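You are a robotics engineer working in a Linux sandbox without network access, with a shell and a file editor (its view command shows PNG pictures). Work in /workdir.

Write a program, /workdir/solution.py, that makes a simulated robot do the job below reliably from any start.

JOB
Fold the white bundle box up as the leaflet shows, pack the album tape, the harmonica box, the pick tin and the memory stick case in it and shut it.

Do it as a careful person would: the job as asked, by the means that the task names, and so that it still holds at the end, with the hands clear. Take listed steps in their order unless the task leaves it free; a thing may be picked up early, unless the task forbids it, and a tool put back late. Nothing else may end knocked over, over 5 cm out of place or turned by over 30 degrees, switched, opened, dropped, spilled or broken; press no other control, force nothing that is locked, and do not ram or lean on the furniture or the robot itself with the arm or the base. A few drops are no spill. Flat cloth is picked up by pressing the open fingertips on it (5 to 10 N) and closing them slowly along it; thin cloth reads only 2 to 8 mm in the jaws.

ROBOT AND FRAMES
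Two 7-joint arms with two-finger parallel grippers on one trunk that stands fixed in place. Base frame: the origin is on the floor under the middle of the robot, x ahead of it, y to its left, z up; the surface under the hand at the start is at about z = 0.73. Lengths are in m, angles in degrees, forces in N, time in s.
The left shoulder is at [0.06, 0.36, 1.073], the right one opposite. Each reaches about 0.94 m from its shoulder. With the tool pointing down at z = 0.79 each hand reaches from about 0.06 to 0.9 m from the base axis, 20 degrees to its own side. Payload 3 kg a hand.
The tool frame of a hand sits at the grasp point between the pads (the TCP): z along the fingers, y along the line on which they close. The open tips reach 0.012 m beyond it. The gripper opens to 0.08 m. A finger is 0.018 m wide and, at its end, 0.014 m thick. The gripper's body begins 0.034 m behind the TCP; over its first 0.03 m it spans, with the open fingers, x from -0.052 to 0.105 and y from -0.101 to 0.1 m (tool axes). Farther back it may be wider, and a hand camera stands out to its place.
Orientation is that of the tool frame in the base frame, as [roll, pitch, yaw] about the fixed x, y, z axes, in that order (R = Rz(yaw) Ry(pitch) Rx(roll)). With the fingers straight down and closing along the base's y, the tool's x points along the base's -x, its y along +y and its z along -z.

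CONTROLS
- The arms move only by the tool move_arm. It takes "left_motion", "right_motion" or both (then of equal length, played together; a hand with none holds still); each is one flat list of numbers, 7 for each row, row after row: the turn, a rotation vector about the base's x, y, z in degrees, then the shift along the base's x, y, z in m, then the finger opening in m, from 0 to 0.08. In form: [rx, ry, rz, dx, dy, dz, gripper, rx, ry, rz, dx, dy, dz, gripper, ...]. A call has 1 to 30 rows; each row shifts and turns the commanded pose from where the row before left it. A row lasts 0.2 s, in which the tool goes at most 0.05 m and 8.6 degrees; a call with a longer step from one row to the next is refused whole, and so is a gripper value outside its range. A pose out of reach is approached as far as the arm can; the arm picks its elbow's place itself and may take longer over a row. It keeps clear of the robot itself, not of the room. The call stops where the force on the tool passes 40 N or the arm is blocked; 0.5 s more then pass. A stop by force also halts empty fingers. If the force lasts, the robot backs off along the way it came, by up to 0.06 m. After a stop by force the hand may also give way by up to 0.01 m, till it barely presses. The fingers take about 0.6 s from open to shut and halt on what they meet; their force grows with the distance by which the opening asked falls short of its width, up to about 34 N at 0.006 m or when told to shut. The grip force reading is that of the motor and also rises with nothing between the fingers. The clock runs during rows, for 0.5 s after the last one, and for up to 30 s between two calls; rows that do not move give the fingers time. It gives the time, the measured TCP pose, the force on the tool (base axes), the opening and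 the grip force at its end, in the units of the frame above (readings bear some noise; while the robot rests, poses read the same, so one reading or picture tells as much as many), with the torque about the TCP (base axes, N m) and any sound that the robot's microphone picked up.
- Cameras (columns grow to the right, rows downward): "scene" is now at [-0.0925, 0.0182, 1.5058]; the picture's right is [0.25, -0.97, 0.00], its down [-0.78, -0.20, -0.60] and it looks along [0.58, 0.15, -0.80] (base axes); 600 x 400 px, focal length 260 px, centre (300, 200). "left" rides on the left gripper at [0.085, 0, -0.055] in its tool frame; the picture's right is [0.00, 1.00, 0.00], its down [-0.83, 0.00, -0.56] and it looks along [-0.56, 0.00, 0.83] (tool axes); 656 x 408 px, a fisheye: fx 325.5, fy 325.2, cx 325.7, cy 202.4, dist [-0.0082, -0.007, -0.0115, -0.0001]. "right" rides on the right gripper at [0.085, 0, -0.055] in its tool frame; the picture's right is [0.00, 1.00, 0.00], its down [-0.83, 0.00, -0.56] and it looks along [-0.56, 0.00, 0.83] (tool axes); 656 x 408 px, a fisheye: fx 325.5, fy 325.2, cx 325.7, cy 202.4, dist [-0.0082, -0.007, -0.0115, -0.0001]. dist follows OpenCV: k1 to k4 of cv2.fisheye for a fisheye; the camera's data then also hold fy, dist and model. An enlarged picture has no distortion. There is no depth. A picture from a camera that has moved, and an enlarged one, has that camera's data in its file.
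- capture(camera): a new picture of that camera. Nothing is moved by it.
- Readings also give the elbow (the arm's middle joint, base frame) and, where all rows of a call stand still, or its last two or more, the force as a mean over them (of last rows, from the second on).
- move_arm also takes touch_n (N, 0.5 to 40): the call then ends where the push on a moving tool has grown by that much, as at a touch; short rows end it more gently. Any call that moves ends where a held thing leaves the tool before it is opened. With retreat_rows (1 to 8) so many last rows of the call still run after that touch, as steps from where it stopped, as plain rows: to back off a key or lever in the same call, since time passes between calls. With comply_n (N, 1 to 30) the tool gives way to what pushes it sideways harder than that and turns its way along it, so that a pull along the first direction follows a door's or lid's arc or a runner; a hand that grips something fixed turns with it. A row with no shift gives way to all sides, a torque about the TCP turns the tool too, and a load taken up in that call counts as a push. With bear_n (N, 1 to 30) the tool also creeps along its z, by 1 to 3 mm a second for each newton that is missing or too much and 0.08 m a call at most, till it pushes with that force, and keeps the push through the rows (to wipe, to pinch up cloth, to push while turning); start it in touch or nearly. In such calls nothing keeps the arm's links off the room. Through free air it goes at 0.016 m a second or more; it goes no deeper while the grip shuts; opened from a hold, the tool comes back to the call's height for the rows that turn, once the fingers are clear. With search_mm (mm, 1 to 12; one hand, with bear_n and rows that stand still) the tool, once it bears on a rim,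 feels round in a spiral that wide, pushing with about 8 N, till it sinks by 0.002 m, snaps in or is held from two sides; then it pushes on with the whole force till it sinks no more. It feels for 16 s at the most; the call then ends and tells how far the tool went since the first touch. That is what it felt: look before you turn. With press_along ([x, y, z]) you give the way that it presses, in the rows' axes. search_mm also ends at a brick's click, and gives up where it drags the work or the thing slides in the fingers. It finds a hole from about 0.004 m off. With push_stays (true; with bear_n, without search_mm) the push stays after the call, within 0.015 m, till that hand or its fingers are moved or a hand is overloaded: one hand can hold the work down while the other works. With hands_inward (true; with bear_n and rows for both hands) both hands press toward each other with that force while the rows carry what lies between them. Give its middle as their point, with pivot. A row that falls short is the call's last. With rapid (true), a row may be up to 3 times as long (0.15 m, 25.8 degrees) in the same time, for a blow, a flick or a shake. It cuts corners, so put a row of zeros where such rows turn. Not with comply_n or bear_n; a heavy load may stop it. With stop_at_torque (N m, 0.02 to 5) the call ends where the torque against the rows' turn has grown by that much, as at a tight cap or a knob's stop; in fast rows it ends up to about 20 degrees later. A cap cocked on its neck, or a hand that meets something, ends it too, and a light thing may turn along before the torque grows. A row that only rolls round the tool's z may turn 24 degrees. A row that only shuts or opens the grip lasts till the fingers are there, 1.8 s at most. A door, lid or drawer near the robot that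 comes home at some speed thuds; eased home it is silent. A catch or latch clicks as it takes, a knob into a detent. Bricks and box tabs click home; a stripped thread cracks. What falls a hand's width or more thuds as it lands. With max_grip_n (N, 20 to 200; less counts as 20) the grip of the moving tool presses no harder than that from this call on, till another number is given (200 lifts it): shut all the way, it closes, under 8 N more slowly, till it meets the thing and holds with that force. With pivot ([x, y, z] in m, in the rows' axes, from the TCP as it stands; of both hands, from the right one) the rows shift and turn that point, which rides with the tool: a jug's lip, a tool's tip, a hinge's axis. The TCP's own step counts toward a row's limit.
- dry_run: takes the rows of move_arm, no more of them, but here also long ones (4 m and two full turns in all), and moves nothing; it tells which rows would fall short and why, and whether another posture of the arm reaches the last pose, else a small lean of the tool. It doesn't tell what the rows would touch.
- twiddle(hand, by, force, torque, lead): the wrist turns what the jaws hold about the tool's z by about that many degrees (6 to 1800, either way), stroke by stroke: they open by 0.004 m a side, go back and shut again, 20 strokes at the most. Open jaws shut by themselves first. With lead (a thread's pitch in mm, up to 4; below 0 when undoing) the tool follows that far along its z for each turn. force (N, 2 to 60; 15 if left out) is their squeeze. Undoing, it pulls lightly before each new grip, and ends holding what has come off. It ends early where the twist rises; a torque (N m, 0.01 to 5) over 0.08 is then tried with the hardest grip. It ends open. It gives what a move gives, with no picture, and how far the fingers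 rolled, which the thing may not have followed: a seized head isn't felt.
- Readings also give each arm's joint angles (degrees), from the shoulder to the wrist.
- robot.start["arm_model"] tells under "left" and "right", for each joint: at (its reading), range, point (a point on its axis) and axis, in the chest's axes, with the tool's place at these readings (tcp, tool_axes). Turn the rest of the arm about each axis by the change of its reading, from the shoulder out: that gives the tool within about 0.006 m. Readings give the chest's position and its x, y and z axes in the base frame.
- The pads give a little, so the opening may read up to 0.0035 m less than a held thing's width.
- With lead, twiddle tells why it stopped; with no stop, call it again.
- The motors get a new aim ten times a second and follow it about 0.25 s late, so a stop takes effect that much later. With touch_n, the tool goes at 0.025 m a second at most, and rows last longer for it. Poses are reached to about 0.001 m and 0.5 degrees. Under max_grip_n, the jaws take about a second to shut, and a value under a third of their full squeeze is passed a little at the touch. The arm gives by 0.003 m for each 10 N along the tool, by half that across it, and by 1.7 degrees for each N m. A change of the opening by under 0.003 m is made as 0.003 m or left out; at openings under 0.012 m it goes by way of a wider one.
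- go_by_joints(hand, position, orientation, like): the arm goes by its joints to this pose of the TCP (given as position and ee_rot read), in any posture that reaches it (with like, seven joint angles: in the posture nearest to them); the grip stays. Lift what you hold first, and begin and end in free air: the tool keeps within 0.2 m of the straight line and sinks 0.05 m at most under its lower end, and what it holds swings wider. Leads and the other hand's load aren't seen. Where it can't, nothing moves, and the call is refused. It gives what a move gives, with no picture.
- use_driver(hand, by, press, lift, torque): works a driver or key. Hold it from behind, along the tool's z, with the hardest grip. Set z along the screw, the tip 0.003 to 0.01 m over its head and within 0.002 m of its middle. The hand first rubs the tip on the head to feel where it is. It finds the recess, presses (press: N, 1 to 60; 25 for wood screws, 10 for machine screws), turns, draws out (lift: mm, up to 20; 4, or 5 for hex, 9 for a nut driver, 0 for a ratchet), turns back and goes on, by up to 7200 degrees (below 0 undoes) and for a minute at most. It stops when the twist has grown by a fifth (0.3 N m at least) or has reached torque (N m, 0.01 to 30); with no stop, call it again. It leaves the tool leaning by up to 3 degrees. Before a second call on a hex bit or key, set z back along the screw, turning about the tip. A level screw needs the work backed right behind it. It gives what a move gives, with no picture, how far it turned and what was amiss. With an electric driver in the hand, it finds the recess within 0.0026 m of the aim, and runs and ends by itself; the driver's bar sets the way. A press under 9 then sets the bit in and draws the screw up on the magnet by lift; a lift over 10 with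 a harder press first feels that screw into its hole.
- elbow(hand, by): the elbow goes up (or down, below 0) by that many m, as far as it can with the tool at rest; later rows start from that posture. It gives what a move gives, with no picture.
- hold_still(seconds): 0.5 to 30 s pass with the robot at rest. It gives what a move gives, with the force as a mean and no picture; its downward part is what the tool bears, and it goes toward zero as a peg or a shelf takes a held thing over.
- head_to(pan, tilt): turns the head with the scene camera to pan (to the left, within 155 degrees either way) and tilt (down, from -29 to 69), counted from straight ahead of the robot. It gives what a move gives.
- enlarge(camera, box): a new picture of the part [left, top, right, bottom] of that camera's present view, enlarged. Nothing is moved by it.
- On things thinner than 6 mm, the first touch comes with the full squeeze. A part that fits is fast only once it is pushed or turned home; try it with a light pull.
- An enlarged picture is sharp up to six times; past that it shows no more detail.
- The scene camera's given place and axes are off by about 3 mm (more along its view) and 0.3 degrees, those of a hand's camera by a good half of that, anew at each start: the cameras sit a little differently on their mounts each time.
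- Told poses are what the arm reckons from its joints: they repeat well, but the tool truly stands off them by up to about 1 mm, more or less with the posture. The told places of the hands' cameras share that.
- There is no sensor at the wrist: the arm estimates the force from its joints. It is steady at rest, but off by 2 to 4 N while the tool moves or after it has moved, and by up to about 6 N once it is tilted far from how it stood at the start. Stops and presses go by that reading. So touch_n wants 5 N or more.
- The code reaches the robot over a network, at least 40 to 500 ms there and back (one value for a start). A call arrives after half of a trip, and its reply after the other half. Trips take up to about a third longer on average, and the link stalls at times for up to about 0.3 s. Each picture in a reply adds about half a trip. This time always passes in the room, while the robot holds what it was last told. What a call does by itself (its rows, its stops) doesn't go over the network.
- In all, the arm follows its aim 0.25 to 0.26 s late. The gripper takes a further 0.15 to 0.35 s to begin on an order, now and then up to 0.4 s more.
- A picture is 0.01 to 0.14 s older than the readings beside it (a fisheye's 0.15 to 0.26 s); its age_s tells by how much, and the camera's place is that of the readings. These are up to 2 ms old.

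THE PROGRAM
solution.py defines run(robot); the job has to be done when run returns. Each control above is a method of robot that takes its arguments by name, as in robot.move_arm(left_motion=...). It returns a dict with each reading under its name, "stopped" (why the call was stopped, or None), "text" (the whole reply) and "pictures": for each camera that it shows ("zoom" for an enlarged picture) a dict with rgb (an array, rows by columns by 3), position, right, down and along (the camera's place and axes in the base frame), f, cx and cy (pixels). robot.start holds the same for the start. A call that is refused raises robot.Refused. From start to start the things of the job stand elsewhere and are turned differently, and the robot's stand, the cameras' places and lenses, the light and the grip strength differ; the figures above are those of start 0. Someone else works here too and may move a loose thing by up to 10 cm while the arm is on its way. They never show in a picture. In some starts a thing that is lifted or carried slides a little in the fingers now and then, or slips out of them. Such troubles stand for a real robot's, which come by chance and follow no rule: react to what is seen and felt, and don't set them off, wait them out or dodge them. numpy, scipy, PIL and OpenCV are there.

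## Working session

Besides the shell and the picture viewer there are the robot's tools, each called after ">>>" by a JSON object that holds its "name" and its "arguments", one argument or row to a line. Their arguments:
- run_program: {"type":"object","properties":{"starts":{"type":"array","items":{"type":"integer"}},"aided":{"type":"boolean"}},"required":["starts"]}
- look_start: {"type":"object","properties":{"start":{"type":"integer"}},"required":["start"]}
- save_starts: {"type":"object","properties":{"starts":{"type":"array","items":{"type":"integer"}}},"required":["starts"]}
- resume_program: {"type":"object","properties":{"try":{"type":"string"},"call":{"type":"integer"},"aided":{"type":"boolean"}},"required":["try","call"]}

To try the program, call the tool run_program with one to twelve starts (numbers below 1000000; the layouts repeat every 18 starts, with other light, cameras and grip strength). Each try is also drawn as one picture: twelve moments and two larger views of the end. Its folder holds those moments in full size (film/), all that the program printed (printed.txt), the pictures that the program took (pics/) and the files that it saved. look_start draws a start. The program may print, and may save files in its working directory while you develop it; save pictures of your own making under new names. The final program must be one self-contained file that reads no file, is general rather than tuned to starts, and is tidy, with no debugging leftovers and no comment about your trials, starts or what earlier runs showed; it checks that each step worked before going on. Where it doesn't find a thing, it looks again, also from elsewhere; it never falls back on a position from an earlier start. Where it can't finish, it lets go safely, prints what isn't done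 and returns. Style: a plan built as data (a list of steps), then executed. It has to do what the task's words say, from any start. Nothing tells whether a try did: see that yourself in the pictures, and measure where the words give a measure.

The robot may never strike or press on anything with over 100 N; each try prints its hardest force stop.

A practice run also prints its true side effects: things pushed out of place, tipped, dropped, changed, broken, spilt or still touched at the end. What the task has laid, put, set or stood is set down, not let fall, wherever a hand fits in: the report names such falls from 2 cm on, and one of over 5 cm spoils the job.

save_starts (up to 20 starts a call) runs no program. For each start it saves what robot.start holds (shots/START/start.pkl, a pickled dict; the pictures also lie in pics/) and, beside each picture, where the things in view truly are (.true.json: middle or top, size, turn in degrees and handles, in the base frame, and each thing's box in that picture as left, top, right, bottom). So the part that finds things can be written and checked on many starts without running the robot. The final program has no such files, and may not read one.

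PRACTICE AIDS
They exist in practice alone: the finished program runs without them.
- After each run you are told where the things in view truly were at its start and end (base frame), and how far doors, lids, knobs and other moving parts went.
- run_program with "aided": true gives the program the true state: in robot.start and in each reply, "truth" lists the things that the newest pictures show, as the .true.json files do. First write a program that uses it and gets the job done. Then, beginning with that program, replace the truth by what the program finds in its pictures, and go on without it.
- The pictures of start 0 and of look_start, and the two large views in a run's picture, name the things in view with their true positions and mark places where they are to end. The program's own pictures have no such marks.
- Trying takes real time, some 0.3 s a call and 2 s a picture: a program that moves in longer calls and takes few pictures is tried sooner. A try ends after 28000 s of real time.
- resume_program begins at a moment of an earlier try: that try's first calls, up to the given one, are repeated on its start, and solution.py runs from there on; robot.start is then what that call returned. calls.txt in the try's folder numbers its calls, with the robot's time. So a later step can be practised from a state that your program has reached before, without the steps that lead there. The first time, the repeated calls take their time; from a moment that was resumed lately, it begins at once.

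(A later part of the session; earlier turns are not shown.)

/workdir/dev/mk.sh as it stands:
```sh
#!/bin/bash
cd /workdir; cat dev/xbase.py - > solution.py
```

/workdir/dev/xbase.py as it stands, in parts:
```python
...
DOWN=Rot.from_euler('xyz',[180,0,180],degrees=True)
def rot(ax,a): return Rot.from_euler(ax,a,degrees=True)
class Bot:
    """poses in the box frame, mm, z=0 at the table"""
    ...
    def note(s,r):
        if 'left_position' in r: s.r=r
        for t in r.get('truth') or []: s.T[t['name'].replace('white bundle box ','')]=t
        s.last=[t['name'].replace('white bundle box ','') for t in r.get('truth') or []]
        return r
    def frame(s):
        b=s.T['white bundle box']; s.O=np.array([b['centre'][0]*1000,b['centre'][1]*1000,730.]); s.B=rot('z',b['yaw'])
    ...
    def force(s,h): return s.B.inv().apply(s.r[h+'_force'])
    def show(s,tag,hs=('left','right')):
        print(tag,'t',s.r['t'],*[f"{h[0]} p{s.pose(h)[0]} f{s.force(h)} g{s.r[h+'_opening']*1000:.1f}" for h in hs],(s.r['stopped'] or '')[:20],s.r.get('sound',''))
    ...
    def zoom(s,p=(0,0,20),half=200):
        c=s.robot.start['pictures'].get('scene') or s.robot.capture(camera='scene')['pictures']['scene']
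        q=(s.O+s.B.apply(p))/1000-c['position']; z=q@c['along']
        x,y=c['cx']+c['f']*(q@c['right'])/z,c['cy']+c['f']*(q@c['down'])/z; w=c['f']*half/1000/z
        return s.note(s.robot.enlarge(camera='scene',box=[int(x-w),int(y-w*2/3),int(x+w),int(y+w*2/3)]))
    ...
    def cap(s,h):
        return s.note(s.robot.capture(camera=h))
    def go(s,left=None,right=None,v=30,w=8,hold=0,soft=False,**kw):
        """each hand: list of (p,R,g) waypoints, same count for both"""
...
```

View /tmp/a.png

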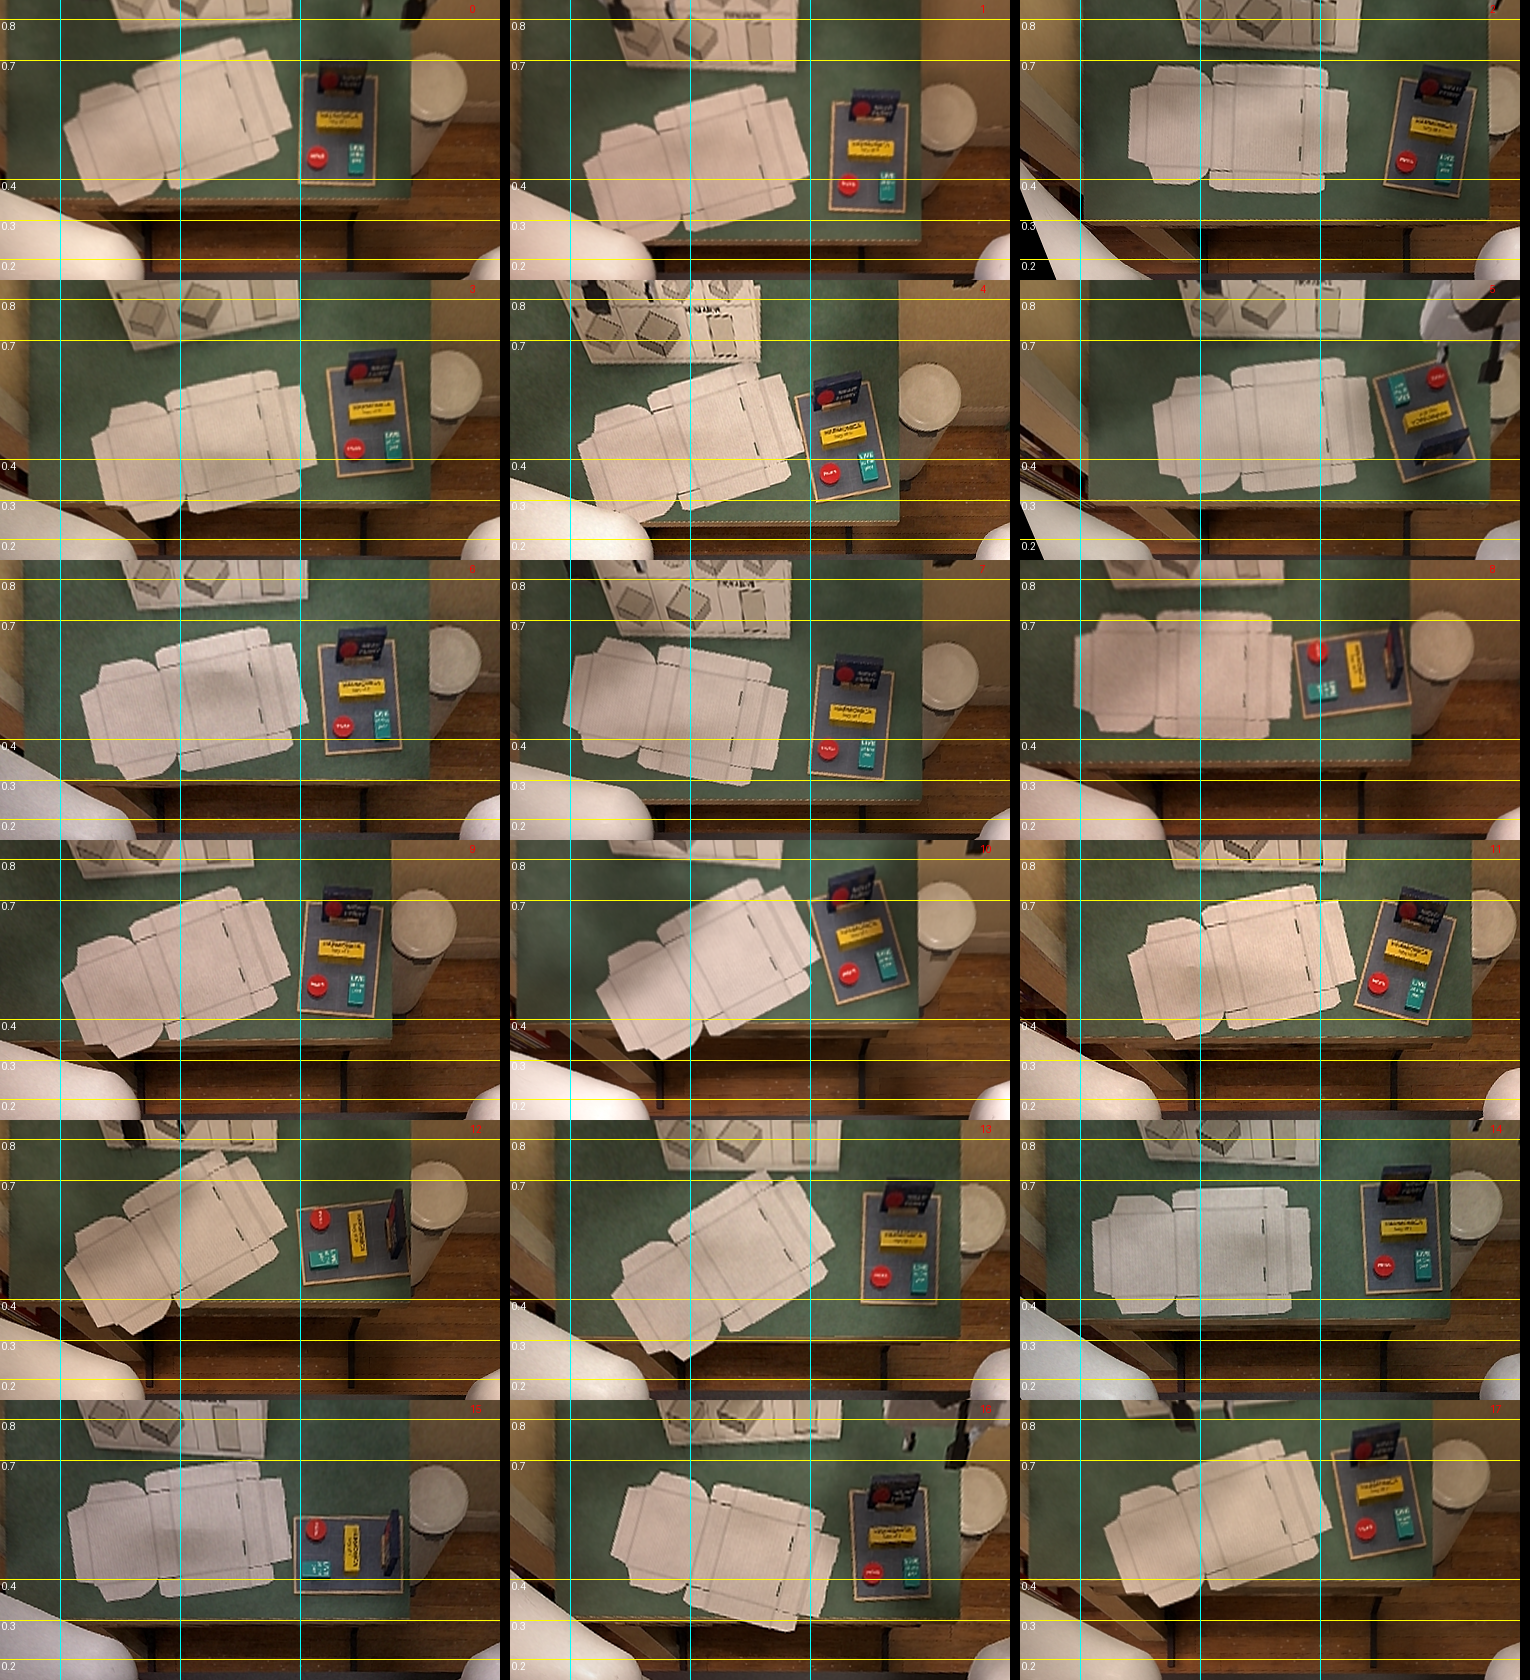

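```bash
cd /workdir; cat >> dev/xbase.py <<'EOF'
def down(cam,*leans):
    """fingers down, camera toward heading cam; each lean (heading, degrees) tips the wrist toward that heading"""
    R=rot('z',cam-180)*DOWN
    for d,a in leans: R=Rot.from_rotvec(a*np.array([-np.sin(np.radians(d)),np.cos(np.radians(d)),0]),degrees=True)*R
    return R
def tip(p,R,toward=None,g=0):
    """pose whose fingertip rim, on the side facing heading toward, is at p (height: lowest corner)"""
    half=np.array([9,13+g/2]); C=R.apply([[sx*half[0],sy*half[1],12.5] for sx in(-1,1) for sy in(-1,1)])
    o=R.apply([0,0,12.5])
    if toward is not None:
        d=np.array([np.cos(np.radians(toward)),np.sin(np.radians(toward)),0]); o=o+d*((C-o)@d).max()
    o[2]=C[:,2].min()
    return (np.array(p,float)-o,R,g)
SH={'left side':'ls','right side':'rs','left front ear':'lfe','right front ear':'rfe','left back ear':'lbe','right back ear':'rbe','front wall':'fw','wall top':'wt','inner wall':'iw','back wall':'bw','lid':'lid','left lid wing':'lw','right lid wing':'rw','lid flap':'flap'}
def state(b,tag='',cams=('scene',)):
    seen=set()
    for c in cams: b.cap(c); seen|=set(b.last)
    x=b.T['white bundle box']; p=b.B.inv().apply(np.array(x['centre'])*1000-b.O)
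    print('   ',tag,'box',p if 'white bundle box' in seen else '?',x['yaw'],x['tilt'],' '.join(f"{SH[n]}={b.T[n]['now']:.0f}" for n in SH if n in seen and abs(b.T[n]['now'])>1.5))
def home(b,x,y): b.O=np.array([x,y,730.]); b.B=rot('z',0)
def drag(b,x,y):
    R=down(180)
    b.go(left=[((0,50,150),R,80),tip((0,50,14),R,g=80)]); b.go(left=[tip((0,50,-1.5),R,g=80)],v=2,hold=2); b.show('press',('left',))
    home(b,x,y)
    b.go(left=[tip((0,50,-1.5),R,g=80)],v=8,w=3,hold=1); b.show('dragged',('left',))
    b.go(left=[((0,50,150),R,80)]); state(b,'drag',('scene','left'))
def squeeze_path(s,v,R0):
    """mover at side s: (closure, height, lean outward)"""
    out=0 if s>0 else 180
    def at(c,z,t): return tip((s*(157.5-c),v,z),down(R0,(out,t),(270,3)),out+180)
    return at
EOF
dev/mk.sh <<'EOF'
def run(robot):
    b=Bot(robot); b.frame()
    drag(b,440,150); b.frame()
    far=squeeze_path(1,0,270); near=squeeze_path(-1,0,270)
    b.go(left=[far(0,150,-3)],right=[((-170,-200,220),down(270),0),near(-8,150,-3)])
    b.go(left=[far(-8,150,-3),far(-8,10,-3)],right=[near(-8,150,-3),near(-8,10,-3)])
    b.go(left=[far(-8,-.5,-3)],right=[near(-8,-.5,-3)],v=2,hold=1); b.show('down')
    b.go(left=[far(5,-.5,-3)],right=[near(5,-.5,-3)],v=2,hold=1); b.show('pre')
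    for c,z,c2 in [(5,18,5),(15,18,10),(20,36,5),(30,44,3)]:
        b.go(left=[far(c,z,-3)],right=[near(c2,2,-3)],v=2,hold=1); b.show(f'{c},{z}'); state(b,'',('left',))
    b.go(left=[far(42,42,5),far(53,42,10)],v=3,hold=1); b.show('90'); state(b,'',('left',))
    b.go(left=[far(68,41,10),far(83,32,10)],v=3,hold=1); b.show('135'); state(b,'',('left',))
    b.note(robot.hold_still(seconds=7))
    b.go(left=[far(68,41,10),far(45,42,10),far(20,42,0),far(20,70,0)],right=[near(-8,2,-3)],v=6,hold=1); state(b,'free',('left','right')); b.frame()
    b.zoom()
    stop=lambda c,z: tip((108-c,0,z),down(180,(0,3)),180,80)
    b.go(left=[stop(-25,90),stop(-25,10)],right=[near(-8,10,-3)]); b.go(left=[stop(-25,0),stop(0,0)],right=[near(-8,-.5,-3)],v=3,hold=1); b.show('down');state(b,'',('left',))
    b.go(left=[stop(5,0)],right=[near(5,-.5,-3)],v=2,hold=1); b.show('pre')
    for c,z,c2 in [(5,18,5),(15,18,10),(20,36,5),(30,44,3)]:
        b.go(right=[near(c,z,-3)],left=[stop(c2,0)],v=2,hold=1); b.show(f'{c},{z}'); state(b,'',('right',))
    b.go(right=[near(42,42,5),near(53,42,10)],v=3,hold=1); b.show('90'); state(b,'',('right',))
    b.go(right=[near(68,41,10),near(83,32,10)],v=3,hold=1); b.show('135'); state(b,'',('right',))
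    b.note(robot.hold_still(seconds=7))
    b.go(right=[near(68,41,10),near(45,42,10),near(20,42,0),near(20,70,0)],v=6,hold=1); b.go(left=[stop(-25,2),stop(-25,90)],v=6); state(b,'free',('left','right'))
    b.zoom()
EOF
```

```text
(no output)
```

>>> {"name": "run_program", "arguments": {
  "starts": [13],
  "aided": true
}}

```text
start 13: the program ran to its end; ended at 28 s after 14 calls; force stops 1, the hardest at 40 N; side effects: bundle left side is still touched; picture: runs/025_start13/film.png
truly, at the start (base frame, m): white bundle box middle [0.508, 0.153, 0.731], turned 32.0 degrees; album tape middle [0.606, -0.227, 0.773], turned -92.0 degrees; white bundle box inside top [0.507, 0.154, 0.733], turned 32.0 degrees; harmonica box middle [0.516, -0.224, 0.751], turned -92.0 degrees; pick tin middle [0.432, -0.172, 0.748], turned -92.0 degrees; memory stick case middle [0.43, -0.267, 0.747], turned -92.0 degrees; white bundle box right side middle [0.621, 0.222, 0.731], turned to 0.0 degrees (shut 90.0, open 0.0); white bundle box right back ear middle [0.562, 0.317, 0.731], turned to 0.0 degrees (shut 90.0, open 0.0); box leaflet middle [0.804, 0.138, 0.863], turned -90.0 degrees; white bundle box right front ear middle [0.68, 0.127, 0.731], turned to -0.0 degrees (shut 90.0, open 0.0); white bundle box back wall middle [0.449, 0.249, 0.731], turned to -0.0 degrees (shut 90.0, open 0.0); white bundle box front wall middle [0.567, 0.057, 0.731], turned to -0.0 degrees (shut 90.0, open 0.0); white bundle box wall top middle [0.582, 0.033, 0.731], turned to -0.0 degrees (shut 90.0, open 0.0); white bundle box right lid wing middle [0.495, 0.406, 0.731], turned to 0.0 degrees (shut 90.0, open 0.0); bundle goods board middle [0.511, -0.224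, 0.742], turned -92.0 degrees; white bundle box inner wall middle [0.597, 0.009, 0.731], turned to -0.0 degrees (shut 90.0, open 0.0)
truly, at the end (base frame, m): white bundle box middle [0.478, 0.151, 0.732], turned 28.0 degrees; album tape middle [0.606, -0.227, 0.773], turned -92.0 degrees; white bundle box inside top [0.477, 0.153, 0.733], turned 28.0 degrees; harmonica box middle [0.516, -0.224, 0.751], turned -92.0 degrees; pick tin middle [0.432, -0.172, 0.748], turned -92.0 degrees; memory stick case middle [0.43, -0.267, 0.747], turned -92.0 degrees; white bundle box left side middle [0.362, 0.088, 0.731], turned to -0.0 degrees (shut 90.0, open 0.0); white bundle box right side middle [0.595, 0.214, 0.732], turned to 0.5 degrees (shut 90.0, open 0.0); white bundle box left front ear middle [0.416, -0.011, 0.732], turned to 0.1 degrees (shut 90.0, open 0.0); white bundle box left back ear middle [0.309, 0.187, 0.732], turned to 0.2 degrees (shut 90.0, open 0.0); white bundle box right back ear middle [0.541, 0.312, 0.732], turned to 0.0 degrees (shut 90.0, open 0.0); white bundle box right front ear middle [0.648, 0.115, 0.732], turned to 0.0 degrees (shut 90.0, open 0.0); white bundle box front wall middle [0.532, 0.052, 0.731], turned to 0.0 degrees (shut 90.0, open 0.0); white bundle box back wall middle [0.425, 0.25, 0.732], turned to -0.0 degrees (shut 90.0, open 0.0); box leaflet middle [0.804, 0.138, 0.863], turned -90.0 degrees; white bundle box left lid wing middle [0.265, 0.289, 0.732], turned to 0.2 degrees (shut 90.0, open 0.0)
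truly, parts that move: white bundle box right side turns from 90 (shut) to 0 (open) degrees: 0 at the start, 0 to 0.5 on the way, 0.5 at the end; white bundle box right back ear turns from 90 (shut) to 0 (open) degrees: 0 at the start, 0 to 0.1 on the way, 0 at the end; white bundle box right front ear turns from 90 (shut) to 0 (open) degrees: -0 at the start, -0 to -0 on the way, 0 at the end; white bundle box back wall turns from 90 (shut) to 0 (open) degrees: -0 at the start, -1.5 to -0 on the way, -0 at the end; white bundle box front wall turns from 90 (shut) to 0 (open) degrees: -0 at the start, -0 to -0 on the way, 0 at the end; white bundle box wall top turns from 90 (shut) to 0 (open) degrees: -0 at the start, -0 to -0 on the way, 0 at the end; white bundle box right lid wing turns from 90 (shut) to 0 (open) degrees: 0 at the start, 0 to 0 on the way, 0 at the end; white bundle box inner wall turns from 90 (shut) to 0 (open) degrees: -0 at the start, -0 to -0 on the way, -0 at the end
press t 5.6 l p[ 0.  49.3 15. ] f[0.4 4.2 9.5] g80.0  
dragged t 8.7 l p[ 1.6 48.8 15.3] f[2.9 0.8 8.1] g79.8  
    drag box [48.  5.  2.] 29.0 0 
down t 20.4 l p[177.5  -0.5  13.6] f[ 2.9  0.  -1.6] g0.0 r p[-177.3   -0.2   13.6] f[-0.9 -1.1  0.4] g0.0  
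pre t 22.7 l p[169.2   0.1  15.1] f[14.6  0.6 -2.5] g0.0 r p[-168.4    0.4   12.7] f[-11.8  -0.8   4. ] g0.0  
5,18 t 25.6 l p[167.9   0.5  33.9] f[11.   2.  -1.6] g0.0 r p[-168.2    0.6   13.8] f[-9.5 -0.4 -1.3] g0.0  
     box [-0.9  0.5 12. ] 29.0 4 
STOP stopped in row 4 (right hand): the force on the tool passed its limit at 40 N (the reading
stop t 27.4 l p[165.6   0.6  34.9] f[ 1.6  1.  -0.3] g0.0 r p[-167.8    1.1   15.4] f[-2.8  1.2  5.1] g9.7 stopped in row 4 (ri 
  ANG stop [0.478, 0.151, 0.732] 28.0 0 {'rs': 0.5}
```

```bash
cd /workdir; dev/mk.sh <<'EOF'
def run(robot):
    b=Bot(robot); b.frame()
    sg=-1
    for name,R,g,z,v in [('flat open 4N',down(180),80,1,4),('flat open 10',down(180),80,-1.5,4),('flat shut 10',down(180),0,-1.5,4),('flat open 10 slow',down(180),80,-1.5,1),('pitch4',down(180,(0,4)),80,-1.5,4),('pitch20',down(180,(0,20)),80,-1.5,4),('pitch-20',down(180,(180,20)),80,-1.5,4),('pitch 45',down(180,(0,45)),80,-4,4),('roll15',down(180,(90,15)),0,-1.5,4),('both4',down(180,(90,4),(0,4)),0,-1.5,4)]:
        b.go(left=[tip((0,60,14),R,g=g)]); b.go(left=[tip((0,60,z),R,g=g)],v=2,hold=2); f0=b.force('left')
        c0=np.array(b.T['white bundle box']['centre'])
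        b.go(left=[tip((0,60+sg*20,z),R,g=g)],v=v,hold=0); f1=b.force('left')
        b.go(left=[tip((0,60+sg*20,20),R,g=g)],v=5); b.cap('left'); 
        print(name,f0,f1,'moved',sg*b.B.inv().apply((np.array(b.T['white bundle box']['centre'])-c0)*1000),'white bundle box' in b.last); sg=-sg
EOF
```

```text
(no output)
```

>>> {"name": "run_program", "arguments": {
  "starts": [14],
  "aided": true
}}

```text
start 14: the program ran to its end; ended at 77 s after 50 calls; force stops 0; side effects: none; picture: runs/026_start14/film.png
truly, at the start (base frame, m): white bundle box middle [0.514, 0.218, 0.731], turned 2.0 degrees; album tape middle [0.64, -0.198, 0.773], turned -87.0 degrees; white bundle box inside top [0.514, 0.219, 0.733], turned 2.0 degrees; harmonica box middle [0.55, -0.202, 0.751], turned -87.0 degrees; pick tin middle [0.462, -0.156, 0.748], turned -87.0 degrees; memory stick case middle [0.467, -0.251, 0.747], turned -87.0 degrees; box leaflet middle [0.828, 0.206, 0.863], turned -93.0 degrees; bundle goods board middle [0.545, -0.202, 0.742], turned -87.0 degrees; white bundle box right side middle [0.646, 0.222, 0.731], turned to 0.0 degrees (shut 90.0, open 0.0); white bundle box right front ear middle [0.65, 0.11, 0.731], turned to -0.0 degrees (shut 90.0, open 0.0); white bundle box front wall middle [0.518, 0.105, 0.731], turned to -0.0 degrees (shut 90.0, open 0.0); white bundle box wall top middle [0.519, 0.077, 0.731], turned to -0.0 degrees (shut 90.0, open 0.0); white bundle box right back ear middle [0.642, 0.334, 0.731], turned to 0.0 degrees (shut 90.0, open 0.0); white bundle box inner wall middle [0.52, 0.048, 0.731], turned to -0.0 degrees (shut 90.0, open 0.0); white bundle box back wall middle [0.51, 0.33, 0.731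], turned to -0.0 degrees (shut 90.0, open 0.0); white bundle box left side middle [0.382, 0.213, 0.731], turned to 0.0 degrees (shut 90.0, open 0.0)
truly, at the end (base frame, m): white bundle box middle [0.523, 0.219, 0.731], turned 3.0 degrees; album tape middle [0.64, -0.198, 0.773], turned -87.0 degrees; white bundle box inside top [0.523, 0.221, 0.733], turned 3.0 degrees; harmonica box middle [0.55, -0.202, 0.751], turned -87.0 degrees; pick tin middle [0.462, -0.156, 0.748], turned -87.0 degrees; memory stick case middle [0.467, -0.251, 0.747], turned -87.0 degrees; white bundle box back wall middle [0.518, 0.331, 0.731], turned to 0.0 degrees (shut 90.0, open 0.0); white bundle box left back ear middle [0.387, 0.325, 0.732], turned to 0.1 degrees (shut 90.0, open 0.0); white bundle box lid middle [0.514, 0.438, 0.731], turned to -0.0 degrees (shut 90.0, open 0.0); white bundle box right back ear middle [0.65, 0.336, 0.732], turned to 0.1 degrees (shut 90.0, open 0.0); white bundle box left side middle [0.391, 0.213, 0.732], turned to 0.1 degrees (shut 90.0, open 0.0); white bundle box right side middle [0.656, 0.225, 0.732], turned to 0.1 degrees (shut 90.0, open 0.0); white bundle box left lid wing middle [0.392, 0.436, 0.732], turned to 0.1 degrees (shut 90.0, open 0.0); white bundle box right lid wing middle [0.635, 0.447, 0.732], turned to 0.1 degrees (shut 90.0, open 0.0); white bundle box front wall middle [0.528, 0.107, 0.732], turned to 0.0 degrees (shut 90.0, open 0.0); white bundle box wall top middle [0.53, 0.078, 0.732], turned to -0.0 degrees (shut 90.0, open 0.0)
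truly, parts that move: white bundle box right side turns from 90 (shut) to 0 (open) degrees: 0 at the start, 0 to 0.1 on the way, 0.1 at the end; white bundle box right front ear turns from 90 (shut) to 0 (open) degrees: -0 at the start, -0 to -0 on the way, 0 at the end; white bundle box front wall turns from 90 (shut) to 0 (open) degrees: -0 at the start, -0 to -0 on the way, 0 at the end; white bundle box wall top turns from 90 (shut) to 0 (open) degrees: -0 at the start, -0 to -0 on the way, -0 at the end; white bundle box right back ear turns from 90 (shut) to 0 (open) degrees: 0 at the start, 0 to 0.1 on the way, 0.1 at the end; white bundle box inner wall turns from 90 (shut) to 0 (open) degrees: -0 at the start, -0 to -0 on the way, -0 at the end; white bundle box back wall turns from 90 (shut) to 0 (open) degrees: -0 at the start, -0 to -0 on the way, 0 at the end; white bundle box left side turns from 90 (shut) to 0 (open) degrees: 0 at the start, 0 to 0.1 on the way, 0.1 at the end
flat open 4N [-2.3  1.3  7.1] [-1.5  4.6  6.2] moved [-1.8  7.1 -0. ] True
flat open 10 [-4.4  2.8 11.7] [-0.8 -3.9 11.7] moved [ 0.3 10.   0. ] True
flat shut 10 [-4.   1.7 11.5] [-0.8  6.3 10.8] moved [-0.5 14.  -0. ] True
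flat open 10 slow [-4.5  0.9 10.4] [-1.3 -3.5  8.7] moved [ 1.3 10.   0. ] True
pitch4 [-4.3  4.   9.1] [0.1 5.4 7.8] moved [ 0.3  9.  -1. ] True
pitch20 [-2.1  3.4  8.8] [ 1.3 -4.   7.2] moved [ 1.5 13.   0. ] True
pitch-20 [-2.7  2.9  8.4] [-0.6  4.6  7.1] moved [-0.5 13.  -0. ] True
pitch 45 [-1.8  6.1 18.1] [ 0.3 -3.8 15.6] moved [ 1.5 14.   0. ] True
roll15 [-2.6  0.6  5.9] [0.1 4.4 4.8] moved [-1.4 17.1 -0. ] True
both4 [-1.7  2.2  4.9] [-1.5 -2.   6.2] moved [ 0.5 14.   0. ] True
```

```bash
cd /workdir; dev/mk.sh <<'EOF'
def run(robot):
    b=Bot(robot); b.frame(); b.B=rot('z',0)
    sg=-1
    for name,R,g,z,v in [('roll15',down(180,(90,15)),0,-1.5,4),('roll15 hard',down(180,(90,15)),0,-4,4),('roll15 fast',down(180,(90,15)),0,-1.5,12),('roll15 light',down(180,(90,15)),0,0,4),('roll15 pitch10',down(180,(90,15),(0,10)),0,-1.5,4),('roll15 open',down(180,(90,15)),40,-1.5,4)]:
        b.go(left=[tip((-20-20*sg,30,14),R,g=g)]); b.go(left=[tip((-20-20*sg,30,z),R,g=g)],v=2,hold=2); f0=b.force('left')
        c0=np.array(b.T['white bundle box']['centre'])
        b.go(left=[tip((-20+25*sg,30,z),R,g=g)],v=v,hold=0); f1=b.force('left')
        b.go(left=[tip((-20+25*sg,30,20),R,g=g)],v=5); b.cap('left'); 
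        print(name,f0,f1,'moved of 45',sg*b.B.inv().apply((np.array(b.T['white bundle box']['centre'])-c0)*1000),b.T['white bundle box']['yaw']); sg=-sg
EOF
```

```text
(no output)
```

>>> {"name": "run_program", "arguments": {
  "starts": [6,9],
  "aided": true
}}

```text
start 6: the program ran to its end; ended at 17 s after 9 calls; force stops 1, the hardest at 40 N; side effects: bundle is still touched; picture: runs/027_start6/film.png
truly, at the start (base frame, m): white bundle box middle [0.495, 0.185, 0.731], turned 13.0 degrees; album tape middle [0.592, -0.144, 0.773], turned -86.0 degrees; white bundle box inside top [0.495, 0.187, 0.733], turned 13.0 degrees; harmonica box middle [0.502, -0.151, 0.751], turned -86.0 degrees; pick tin middle [0.413, -0.107, 0.748], turned -86.0 degrees; memory stick case middle [0.42, -0.202, 0.747], turned -86.0 degrees; box leaflet middle [0.824, 0.193, 0.863], turned -86.0 degrees; white bundle box right side middle [0.624, 0.214, 0.731], turned to 0.0 degrees (shut 90.0, open 0.0); white bundle box right front ear middle [0.649, 0.104, 0.731], turned to -0.0 degrees (shut 90.0, open 0.0); white bundle box right back ear middle [0.6, 0.323, 0.731], turned to 0.0 degrees (shut 90.0, open 0.0); white bundle box front wall middle [0.52, 0.076, 0.731], turned to -0.0 degrees (shut 90.0, open 0.0); white bundle box wall top middle [0.526, 0.048, 0.731], turned to -0.0 degrees (shut 90.0, open 0.0); white bundle box back wall middle [0.471, 0.295, 0.731], turned to -0.0 degrees (shut 90.0, open 0.0); bundle goods board middle [0.497, -0.151, 0.742], turned -86.0 degrees; white bundle box inner wall middle [0.532, 0.02, 0.731], turned to -0.0 degrees (shut 90.0, open 0.0); white bundle box right lid wing middle [0.566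, 0.429, 0.731], turned to 0.0 degrees (shut 90.0, open 0.0)
truly, at the end (base frame, m): white bundle box middle [0.466, 0.186, 0.731], turned 12.0 degrees; album tape middle [0.592, -0.144, 0.773], turned -86.0 degrees; white bundle box inside top [0.466, 0.187, 0.733], turned 12.0 degrees; harmonica box middle [0.502, -0.151, 0.751], turned -86.0 degrees; pick tin middle [0.413, -0.107, 0.748], turned -86.0 degrees; memory stick case middle [0.42, -0.202, 0.747], turned -86.0 degrees; white bundle box back wall middle [0.443, 0.296, 0.731], turned to 0.0 degrees (shut 90.0, open 0.0); white bundle box right side middle [0.596, 0.213, 0.732], turned to 0.2 degrees (shut 90.0, open 0.0); white bundle box left side middle [0.337, 0.159, 0.732], turned to 0.1 degrees (shut 90.0, open 0.0); white bundle box front wall middle [0.489, 0.076, 0.732], turned to 0.1 degrees (shut 90.0, open 0.0); white bundle box right back ear middle [0.573, 0.322, 0.732], turned to 0.1 degrees (shut 90.0, open 0.0); white bundle box left back ear middle [0.314, 0.268, 0.732], turned to 0.2 degrees (shut 90.0, open 0.0); white bundle box wall top middle [0.495, 0.048, 0.732], turned to 0.0 degrees (shut 90.0, open 0.0); white bundle box lid middle [0.421, 0.4, 0.731], turned to -0.0 degrees (shut 90.0, open 0.0); white bundle box right front ear middle [0.619, 0.103, 0.732], turned to -0.0 degrees (shut 90.0, open 0.0); white bundle box left front ear middle [0.36, 0.048, 0.732], turned to -0.0 degrees (shut 90.0, open 0.0)
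truly, parts that move: white bundle box right side turns from 90 (shut) to 0 (open) degrees: 0 at the start, 0 to 0.2 on the way, 0.2 at the end; white bundle box right front ear turns from 90 (shut) to 0 (open) degrees: -0 at the start, -0 to -0 on the way, -0 at the end; white bundle box right back ear turns from 90 (shut) to 0 (open) degrees: 0 at the start, 0 to 0.1 on the way, 0.1 at the end; white bundle box front wall turns from 90 (shut) to 0 (open) degrees: -0 at the start, -0 to 0.1 on the way, 0.1 at the end; white bundle box wall top turns from 90 (shut) to 0 (open) degrees: -0 at the start, -0 to -0 on the way, 0 at the end; white bundle box back wall turns from 90 (shut) to 0 (open) degrees: -0 at the start, -0 to -0 on the way, 0 at the end; white bundle box inner wall turns from 90 (shut) to 0 (open) degrees: -0 at the start, -0 to -0 on the way, -0 at the end; white bundle box right lid wing turns from 90 (shut) to 0 (open) degrees: 0 at the start, 0 to 0 on the way, 0 at the end
roll15 [-0.8 -1.3  9.1] [ 5.3 -1.4  7.6] moved of 45 [36. -0. -0.] 12.0
STOP stopped in row 4 (left hand): the force on the tool passed its limit at 40 N (the readings
stop t 16.8 l p[-33.3  31.9  17.8] f[ 0.4 -1.9  4.1] g0.0 r p[ 138.3 -433.2  340.9] f[ 0.2  0.1 -0.1] g80.0 stopped in row 4 (le 
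  ANG stop [0.466, 0.186, 0.731] 12.0 0 {}

start 9: the program ran to its end; ended at 17 s after 9 calls; force stops 1, the hardest at 40 N; side effects: bundle is still touched; picture: runs/027_start9/film.png
truly, at the start (base frame, m): white bundle box middle [0.534, 0.239, 0.731], turned 20.0 degrees; album tape middle [0.633, -0.107, 0.773], turned -95.0 degrees; white bundle box inside top [0.534, 0.241, 0.733], turned 20.0 degrees; harmonica box middle [0.543, -0.098, 0.751], turned -95.0 degrees; pick tin middle [0.463, -0.041, 0.748], turned -95.0 degrees; memory stick case middle [0.455, -0.135, 0.747], turned -95.0 degrees; white bundle box right back ear middle [0.621, 0.389, 0.731], turned to 0.0 degrees (shut 90.0, open 0.0); white bundle box back wall middle [0.496, 0.345, 0.731], turned to -0.0 degrees (shut 90.0, open 0.0); white bundle box right lid wing middle [0.574, 0.49, 0.731], turned to 0.0 degrees (shut 90.0, open 0.0); bundle goods board middle [0.538, -0.098, 0.742], turned -95.0 degrees; white bundle box right side middle [0.659, 0.284, 0.731], turned to 0.0 degrees (shut 90.0, open 0.0); white bundle box lid middle [0.46, 0.446, 0.731], turned to -0.0 degrees (shut 90.0, open 0.0); box leaflet middle [0.854, 0.328, 0.863], turned -86.0 degrees; white bundle box left back ear middle [0.372, 0.3, 0.731], turned to 0.0 degrees (shut 90.0, open 0.0); white bundle box lid flap middle [0.425, 0.542, 0.731], turned to 0.0 degrees (shut 90.0, open 0.0); white bundle box right front ear middle [0.697, 0.178, 0.731], turned to -0.0 degrees (shut 90.0, open 0.0)
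truly, at the end (base frame, m): white bundle box middle [0.529, 0.24, 0.731], turned 20.0 degrees; album tape middle [0.633, -0.107, 0.773], turned -95.0 degrees; white bundle box inside top [0.528, 0.242, 0.733], turned 20.0 degrees; harmonica box middle [0.543, -0.098, 0.751], turned -95.0 degrees; pick tin middle [0.463, -0.041, 0.748], turned -95.0 degrees; memory stick case middle [0.455, -0.135, 0.747], turned -95.0 degrees; white bundle box back wall middle [0.491, 0.346, 0.731], turned to 0.0 degrees (shut 90.0, open 0.0); white bundle box right side middle [0.653, 0.284, 0.732], turned to 0.1 degrees (shut 90.0, open 0.0); white bundle box front wall middle [0.567, 0.134, 0.732], turned to 0.1 degrees (shut 90.0, open 0.0); white bundle box left side middle [0.404, 0.196, 0.732], turned to 0.2 degrees (shut 90.0, open 0.0); white bundle box right back ear middle [0.616, 0.39, 0.732], turned to 0.1 degrees (shut 90.0, open 0.0); white bundle box left back ear middle [0.367, 0.301, 0.732], turned to 0.1 degrees (shut 90.0, open 0.0); white bundle box wall top middle [0.576, 0.107, 0.732], turned to -0.0 degrees (shut 90.0, open 0.0); white bundle box lid middle [0.455, 0.447, 0.731], turned to -0.0 degrees (shut 90.0, open 0.0); white bundle box right front ear middle [0.691, 0.178, 0.732], turned to -0.0 degrees (shut 90.0, open 0.0); white bundle box left front ear middle [0.442, 0.09, 0.732], turned to -0.0 degrees (shut 90.0, open 0.0)
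truly, parts that move: white bundle box right back ear turns from 90 (shut) to 0 (open) degrees: 0 at the start, 0 to 0.1 on the way, 0.1 at the end; white bundle box back wall turns from 90 (shut) to 0 (open) degrees: -0 at the start, -0 to -0 on the way, 0 at the end; white bundle box right lid wing turns from 90 (shut) to 0 (open) degrees: 0 at the start, 0 to 0 on the way, 0 at the end; white bundle box right side turns from 90 (shut) to 0 (open) degrees: 0 at the start, 0 to 0.1 on the way, 0.1 at the end; white bundle box lid turns from 90 (shut) to 0 (open) degrees: -0 at the start, -0 to -0 on the way, -0 at the end; white bundle box left back ear turns from 90 (shut) to 0 (open) degrees: 0 at the start, 0 to 0.1 on the way, 0.1 at the end; white bundle box lid flap turns from 90 (shut) to 0 (open) degrees: 0 at the start, 0 to 0 on the way, 0 at the end; white bundle box right front ear turns from 90 (shut) to 0 (open) degrees: -0 at the start, -0 to -0 on the way, -0 at the end
roll15 [-1.4 -0.7  7.8] [ 2.4 -0.9  6.9] moved of 45 [38. -1. -0.] 19.0
STOP stopped in row 11 (left hand): the force on the tool passed its limit at 40 N (the reading
stop t 16.7 l p[-7.8 32.5 17.5] f[-2.6 -1.4  7.5] g0.0 r p[  81.1 -408.1  325. ] f[ 0.2 -0.3  0.9] g80.0 stopped in row 11 (l 
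  ANG stop [0.529, 0.24, 0.731] 20.0 0 {}
```

```bash
cd /workdir; python3 - <<'EOF'
s=open('dev/xbase.py').read()
s=s[:s.index('def drag(')]
s+='''def drag(b,dx,dy):
    R=b.B.inv()*down(180,(90,15)); d=b.B.inv().apply([dx,dy,0])*1.1
    b.go(left=[((0,30,150),R,0),tip((0,30,12),R)]); b.go(left=[tip((0,30,-.7),R)],v=2,hold=1)
    b.go(left=[tip(d+(0,30,-.7),R)],v=5); b.show('dragged',('left',))
    b.go(left=[tip(d+(0,30,150),R)]); state(b,'drag',('scene','left')); b.frame()
def pad(p,R,toward,g=80):
    """pose whose trailing finger's pad rim is at p (height: lowest corner), pushing toward that heading"""
    d=np.array([np.cos(np.radians(toward)),np.sin(np.radians(toward)),0]); s=-np.sign(R.apply([0,1,0])@d)
    o=R.apply([0,s*g/2,12.5]); o[2]=min(R.apply([sx*9,s*(g/2+w),12.5])[2] for sx in(-1,1) for w in(0,13))
    return (np.array(p,float)-o,R,g)
V=50
def far(c,z,t=3.5): return pad((157.5-c,V,z),down(270,(0,t)),180)
def near(c,z,t=-3): return tip((-157.5+c,V,z),down(270,(180,t),(270,2)),0)
def foot(c,z): return tip((108-c,V-10,z),down(180,(0,3)),180,50)
'''
open('dev/xbase.py','w').write(s)
EOF
dev/mk.sh <<'EOF'
def run(robot):
    b=Bot(robot); b.frame()
    drag(b,-30,0)
    b.go(left=[far(0,150)],right=[((-170,-200,220),down(270),0),near(-8,150)])
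    b.go(left=[far(-8,150),far(-8,10)],right=[near(-8,150),near(-8,10)])
    b.go(left=[far(-8,-.5)],right=[near(-8,-.5)],v=2,hold=1); b.show('down')
    b.go(left=[far(3,-.5)],right=[near(3,-.5)],v=2,hold=1); b.show('clamp')
    b.O[:2]=(480,140); y0=b.T['white bundle box']['yaw']; O0=np.array(b.T['white bundle box']['centre'])*1000
    L=[];Rr=[];b.B=rot('z',0)
    for k in np.linspace(0,1,9)[1:]:
        Q=rot('z',y0*(1-k)); o=np.r_[(O0-b.O)[:2]*(1-k),0]
        for W,(p,R,g) in((L,far(3,-.5)),(Rr,near(3,-.5))): W.append((o+Q.apply(p),Q*R,g))
    b.go(left=L,right=Rr,v=6,hold=1); b.show('carried'); state(b,'',('left',))
    b.go(left=[far(5,-.5)],right=[near(5,-.5)],v=2,hold=1); b.show('pre')
    for c,z,c2 in [(5,14,5),(13,20,7),(21,33,6),(30,45,4)]:
        b.go(left=[far(c,z)],right=[near(c2,-.5)],v=2,hold=1); b.show(f'{c},{z}'); state(b,'',('left',))
    b.go(left=[far(42,47,5),far(53,45,10)],v=3,hold=1); b.show('90'); state(b,'',('left',))
    b.go(left=[far(68,41,10),far(83,32,10)],v=3,hold=1); b.show('135'); state(b,'',('left',))
    b.note(robot.hold_still(seconds=7))
    b.go(left=[far(68,41,10),far(45,42,10),far(25,42,5),far(25,70,0)],right=[near(-8,2)],v=6,hold=1); state(b,'free',('left','right')); b.frame()
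    b.zoom()
    b.go(left=[foot(-25,90),foot(-25,10)],right=[near(-8,10)]); b.go(left=[foot(-25,0),foot(0,0)],right=[near(-8,-.5)],v=3,hold=1); b.show('down');state(b,'',('left',))
    b.go(left=[foot(5,0)],right=[near(5,-.5)],v=2,hold=1); b.show('pre')
    for c,z,c2 in [(5,16,5),(14,22,9),(21,33,6),(30,45,4)]:
        b.go(right=[near(c,z)],left=[foot(c2,0)],v=2,hold=1); b.show(f'{c},{z}'); state(b,'',('right',))
    b.go(right=[near(42,47,5),near(53,45,10)],v=3,hold=1); b.show('90'); state(b,'',('right',))
    b.go(right=[near(68,41,10),near(83,32,10)],v=3,hold=1); b.show('135'); state(b,'',('right',))
    b.note(robot.hold_still(seconds=7))
    b.go(right=[near(68,41,10),near(45,42,10),near(20,42,0),near(20,70,0)],v=6,hold=1); b.go(left=[foot(-25,2),foot(-25,90)],v=6); state(b,'free',('left','right'))
    b.zoom()
EOF
```

```text
(no output)
```

>>> {"name": "run_program", "arguments": {
  "starts": [13],
  "aided": true
}}

```text
start 13: the program ran to its end; ended at 81 s after 44 calls; force stops 1, the hardest at 40 N; side effects: none; picture: runs/028_start13/film.png
truly, at the start (base frame, m): white bundle box middle [0.508, 0.153, 0.731], turned 32.0 degrees; album tape middle [0.606, -0.227, 0.773], turned -92.0 degrees; white bundle box inside top [0.507, 0.154, 0.733], turned 32.0 degrees; harmonica box middle [0.516, -0.224, 0.751], turned -92.0 degrees; pick tin middle [0.432, -0.172, 0.748], turned -92.0 degrees; memory stick case middle [0.43, -0.267, 0.747], turned -92.0 degrees; white bundle box right side middle [0.621, 0.222, 0.731], turned to 0.0 degrees (shut 90.0, open 0.0); white bundle box right back ear middle [0.562, 0.317, 0.731], turned to 0.0 degrees (shut 90.0, open 0.0); box leaflet middle [0.804, 0.138, 0.863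], turned -90.0 degrees; white bundle box right front ear middle [0.68, 0.127, 0.731], turned to -0.0 degrees (shut 90.0, open 0.0); white bundle box back wall middle [0.449, 0.249, 0.731], turned to -0.0 degrees (shut 90.0, open 0.0); white bundle box front wall middle [0.567, 0.057, 0.731], turned to -0.0 degrees (shut 90.0, open 0.0); white bundle box wall top middle [0.582, 0.033, 0.731], turned to -0.0 degrees (shut 90.0, open 0.0); white bundle box right lid wing middle [0.495, 0.406, 0.731], turned to 0.0 degrees (shut 90.0, open 0.0); bundle goods board middle [0.511, -0.224, 0.742], turned -92.0 degrees; white bundle box inner wall middle [0.597, 0.009, 0.731], turned to -0.0 degrees (shut 90.0, open 0.0)
truly, at the end (base frame, m): white bundle box middle [0.489, 0.14, 0.732], turned 0.0 degrees; album tape middle [0.606, -0.227, 0.773], turned -92.0 degrees; white bundle box inside top [0.489, 0.142, 0.733], turned 0.0 degrees; harmonica box middle [0.516, -0.224, 0.751], turned -92.0 degrees; pick tin middle [0.432, -0.172, 0.748], turned -92.0 degrees; memory stick case middle [0.43, -0.267, 0.747], turned -92.0 degrees; white bundle box right side middle [0.621, 0.14, 0.732], turned to 0.4 degrees (shut 90.0, open 0.0); white bundle box right back ear middle [0.621, 0.252, 0.732], turned to 1.0 degrees (shut 90.0, open 0.0); white bundle box left side middle [0.357, 0.14, 0.732], turned to 0.2 degrees (shut 90.0, open 0.0); white bundle box left back ear middle [0.357, 0.252, 0.732], turned to 0.4 degrees (shut 90.0, open 0.0); white bundle box back wall middle [0.489, 0.252, 0.732], turned to -0.2 degrees (shut 90.0, open 0.0); white bundle box right front ear middle [0.621, 0.027, 0.732], turned to 0.1 degrees (shut 90.0, open 0.0); white bundle box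 left front ear middle [0.357, 0.028, 0.732], turned to 0.0 degrees (shut 90.0, open 0.0); white bundle box front wall middle [0.489, 0.028, 0.732], turned to 0.1 degrees (shut 90.0, open 0.0); white bundle box right lid wing middle [0.611, 0.362, 0.732], turned to 1.3 degrees (shut 90.0, open 0.0); white bundle box left lid wing middle [0.368, 0.363, 0.732], turned to 0.2 degrees (shut 90.0, open 0.0)
truly, parts that move: white bundle box right side turns from 90 (shut) to 0 (open) degrees: 0 at the start, -0.1 to 7.9 on the way, 0.4 at the end; white bundle box right back ear turns from 90 (shut) to 0 (open) degrees: 0 at the start, 0 to 1 on the way, 1 at the end; white bundle box right front ear turns from 90 (shut) to 0 (open) degrees: -0 at the start, -0 to 0.1 on the way, 0.1 at the end; white bundle box back wall turns from 90 (shut) to 0 (open) degrees: -0 at the start, -0.3 to 2.1 on the way, -0.2 at the end; white bundle box front wall turns from 90 (shut) to 0 (open) degrees: -0 at the start, -0 to 0.2 on the way, 0.1 at the end; white bundle box wall top turns from 90 (shut) to 0 (open) degrees: -0 at the start, -0 to -0 on the way, 0 at the end; white bundle box right lid wing turns from 90 (shut) to 0 (open) degrees: 0 at the start, 0 to 1.8 on the way, 1.3 at the end; white bundle box inner wall turns from 90 (shut) to 0 (open) degrees: -0 at the start, -0 to -0 on the way, -0 at the end
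 12.2   1. ] 31.0 0 
down t 20.0 l p[125.5  49.9  15.3] f[2.1 1.6 0.9] g80.0 r p[-177.9   49.3   14.2] f[-0.7 -0.5 -0.1] g0.0  
clamp t 22.2 l p[116.7  50.5  14.8] f[10.   1.1 -0.4] g80.0 r p[-169.7   49.8   13.3] f[-8.2 -0.1  3.3] g0.0  
carried t 26.3 l p[115.5  49.4  15.1] f[ 7.4  3.7 -0.9] g80.0 r p[-170.4   50.1   12.6] f[-6.9 -1.4 -0.8] g0.0  
     box [-2.  0.  2.] 0.0 0 
pre t 28.0 l p[115.4  49.3  16.3] f[11.4  2.6 -0.9] g80.0 r p[-170.1   50.1   12.4] f[-11.8  -0.6   0.4] g0.0  
5,14 t 30.5 l p[114.6  49.7  30.5] f[10.6  1.9 -1.4] g80.0 r p[-169.5   49.6   12.5] f[-10.7  -1.1   0.1] g0.0  
     box [-2.  0.  9.] 0.0 3 
13,20 t 32.8 l p[103.8  49.7  34.9] f[0.8 2.5 0.9] g80.0 r p[-163.1   50.1   14.9] f[-0.6 -1.1  3.7] g0.0  
     box [-11.   1.   2.] 0.0 0 
21,33 t 35.7 l p[96.2 49.8 48.3] f[ 0.9  1.5 -0.1] g80.0 r p[-163.1   50.1   14.9] f[-0.5 -1.1  3.9] g0.0  
     box [-11.   1.   2.] 0.0 0 
30,45 t 38.6 l p[87.2 49.4 59.6] f[ 1.4  3.3 -2.1] g80.0 r p[-164.2   49.5   14.6] f[ 1.1 -1.2  3.4] g0.0  
     box [-13.   0.   2.] 0.0 0 
90 t 41.6 l p[65.6 49.6 66.1] f[1.2 0.7 1.3] g80.0 r p[-164.6   49.6   14.6] f[ 0.4 -1.3  3.5] g0.0  
     box [-13.   0.   2.] 0.0 0 
135 t 45.3 l p[36.  49.8 52.5] f[ 2.8  1.2 -0.1] g80.0 r p[-164.6   49.6   14.6] f[ 0.5 -1.2  3.5] g0.0  
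     box [-13.   0.   2.] 0.0 0 
    free box [-19.   0.   2.] 0.0 0 
down t 65.6 l p[119.4  40.4  15.5] f[ 6.6 -0.8  6.3] g49.9 r p[-178.    49.6   13.8] f[-2.5 -1.4  1.9] g0.0  
     box [-9.  0.  1.] 0.0 0 
pre t 68.3 l p[114.3  40.5  15.7] f[6.2 3.4 6.4] g49.9 r p[-167.4   49.7   13.4] f[-6.9 -0.2  1. ] g0.0  
5,16 t 71.0 l p[114.4  40.4  15.7] f[6.2 3.2 6.3] g49.9 r p[-166.3   49.    29.5] f[-5.1  0.4  1.5] g0.0  
     box [2. 0. 8.] 0.0 3 rs=3
14,22 t 73.5 l p[110.4  40.3  15.6] f[6.3 1.3 6.1] g49.9 r p[-157.7   49.2   34.7] f[-7.1 -0.6  0. ] g0.0  
     box [10.  0.  8.] 0.0 4 ls=5 rs=4
21,33 t 76.2 l p[113.2  40.3  16.8] f[6.1 2.8 4.9] g49.9 r p[-151.2   49.3   46. ] f[-8.8 -0.1  0. ] g0.0  
     box [15.  0. 13.] 0.0 6 ls=6 rs=6 bw=2
30,45 t 79.1 l p[115.7  39.9  17.5] f[6.9 2.7 7.5] g50.1 r p[-143.1   49.7   57.5] f[-10.3   0.2   0. ] g0.0  
     box [21.  0. 16.] 0.0 8 ls=9 rs=8 bw=2 rw=2
STOP stopped in row 4 (left hand): the force on the tool passed its limit at 40 N (the readings
stop t 80.8 l p[116.9  40.5  17.4] f[2.  1.3 1.4] g49.9 r p[-139.2   49.2   59.9] f[-0.7 -1.   0.4] g0.0 stopped in row 4 (le 
  ANG stop [0.489, 0.14, 0.732] 0.0 0 {'rbe': 1.0, 'rlw': 1.3}
```

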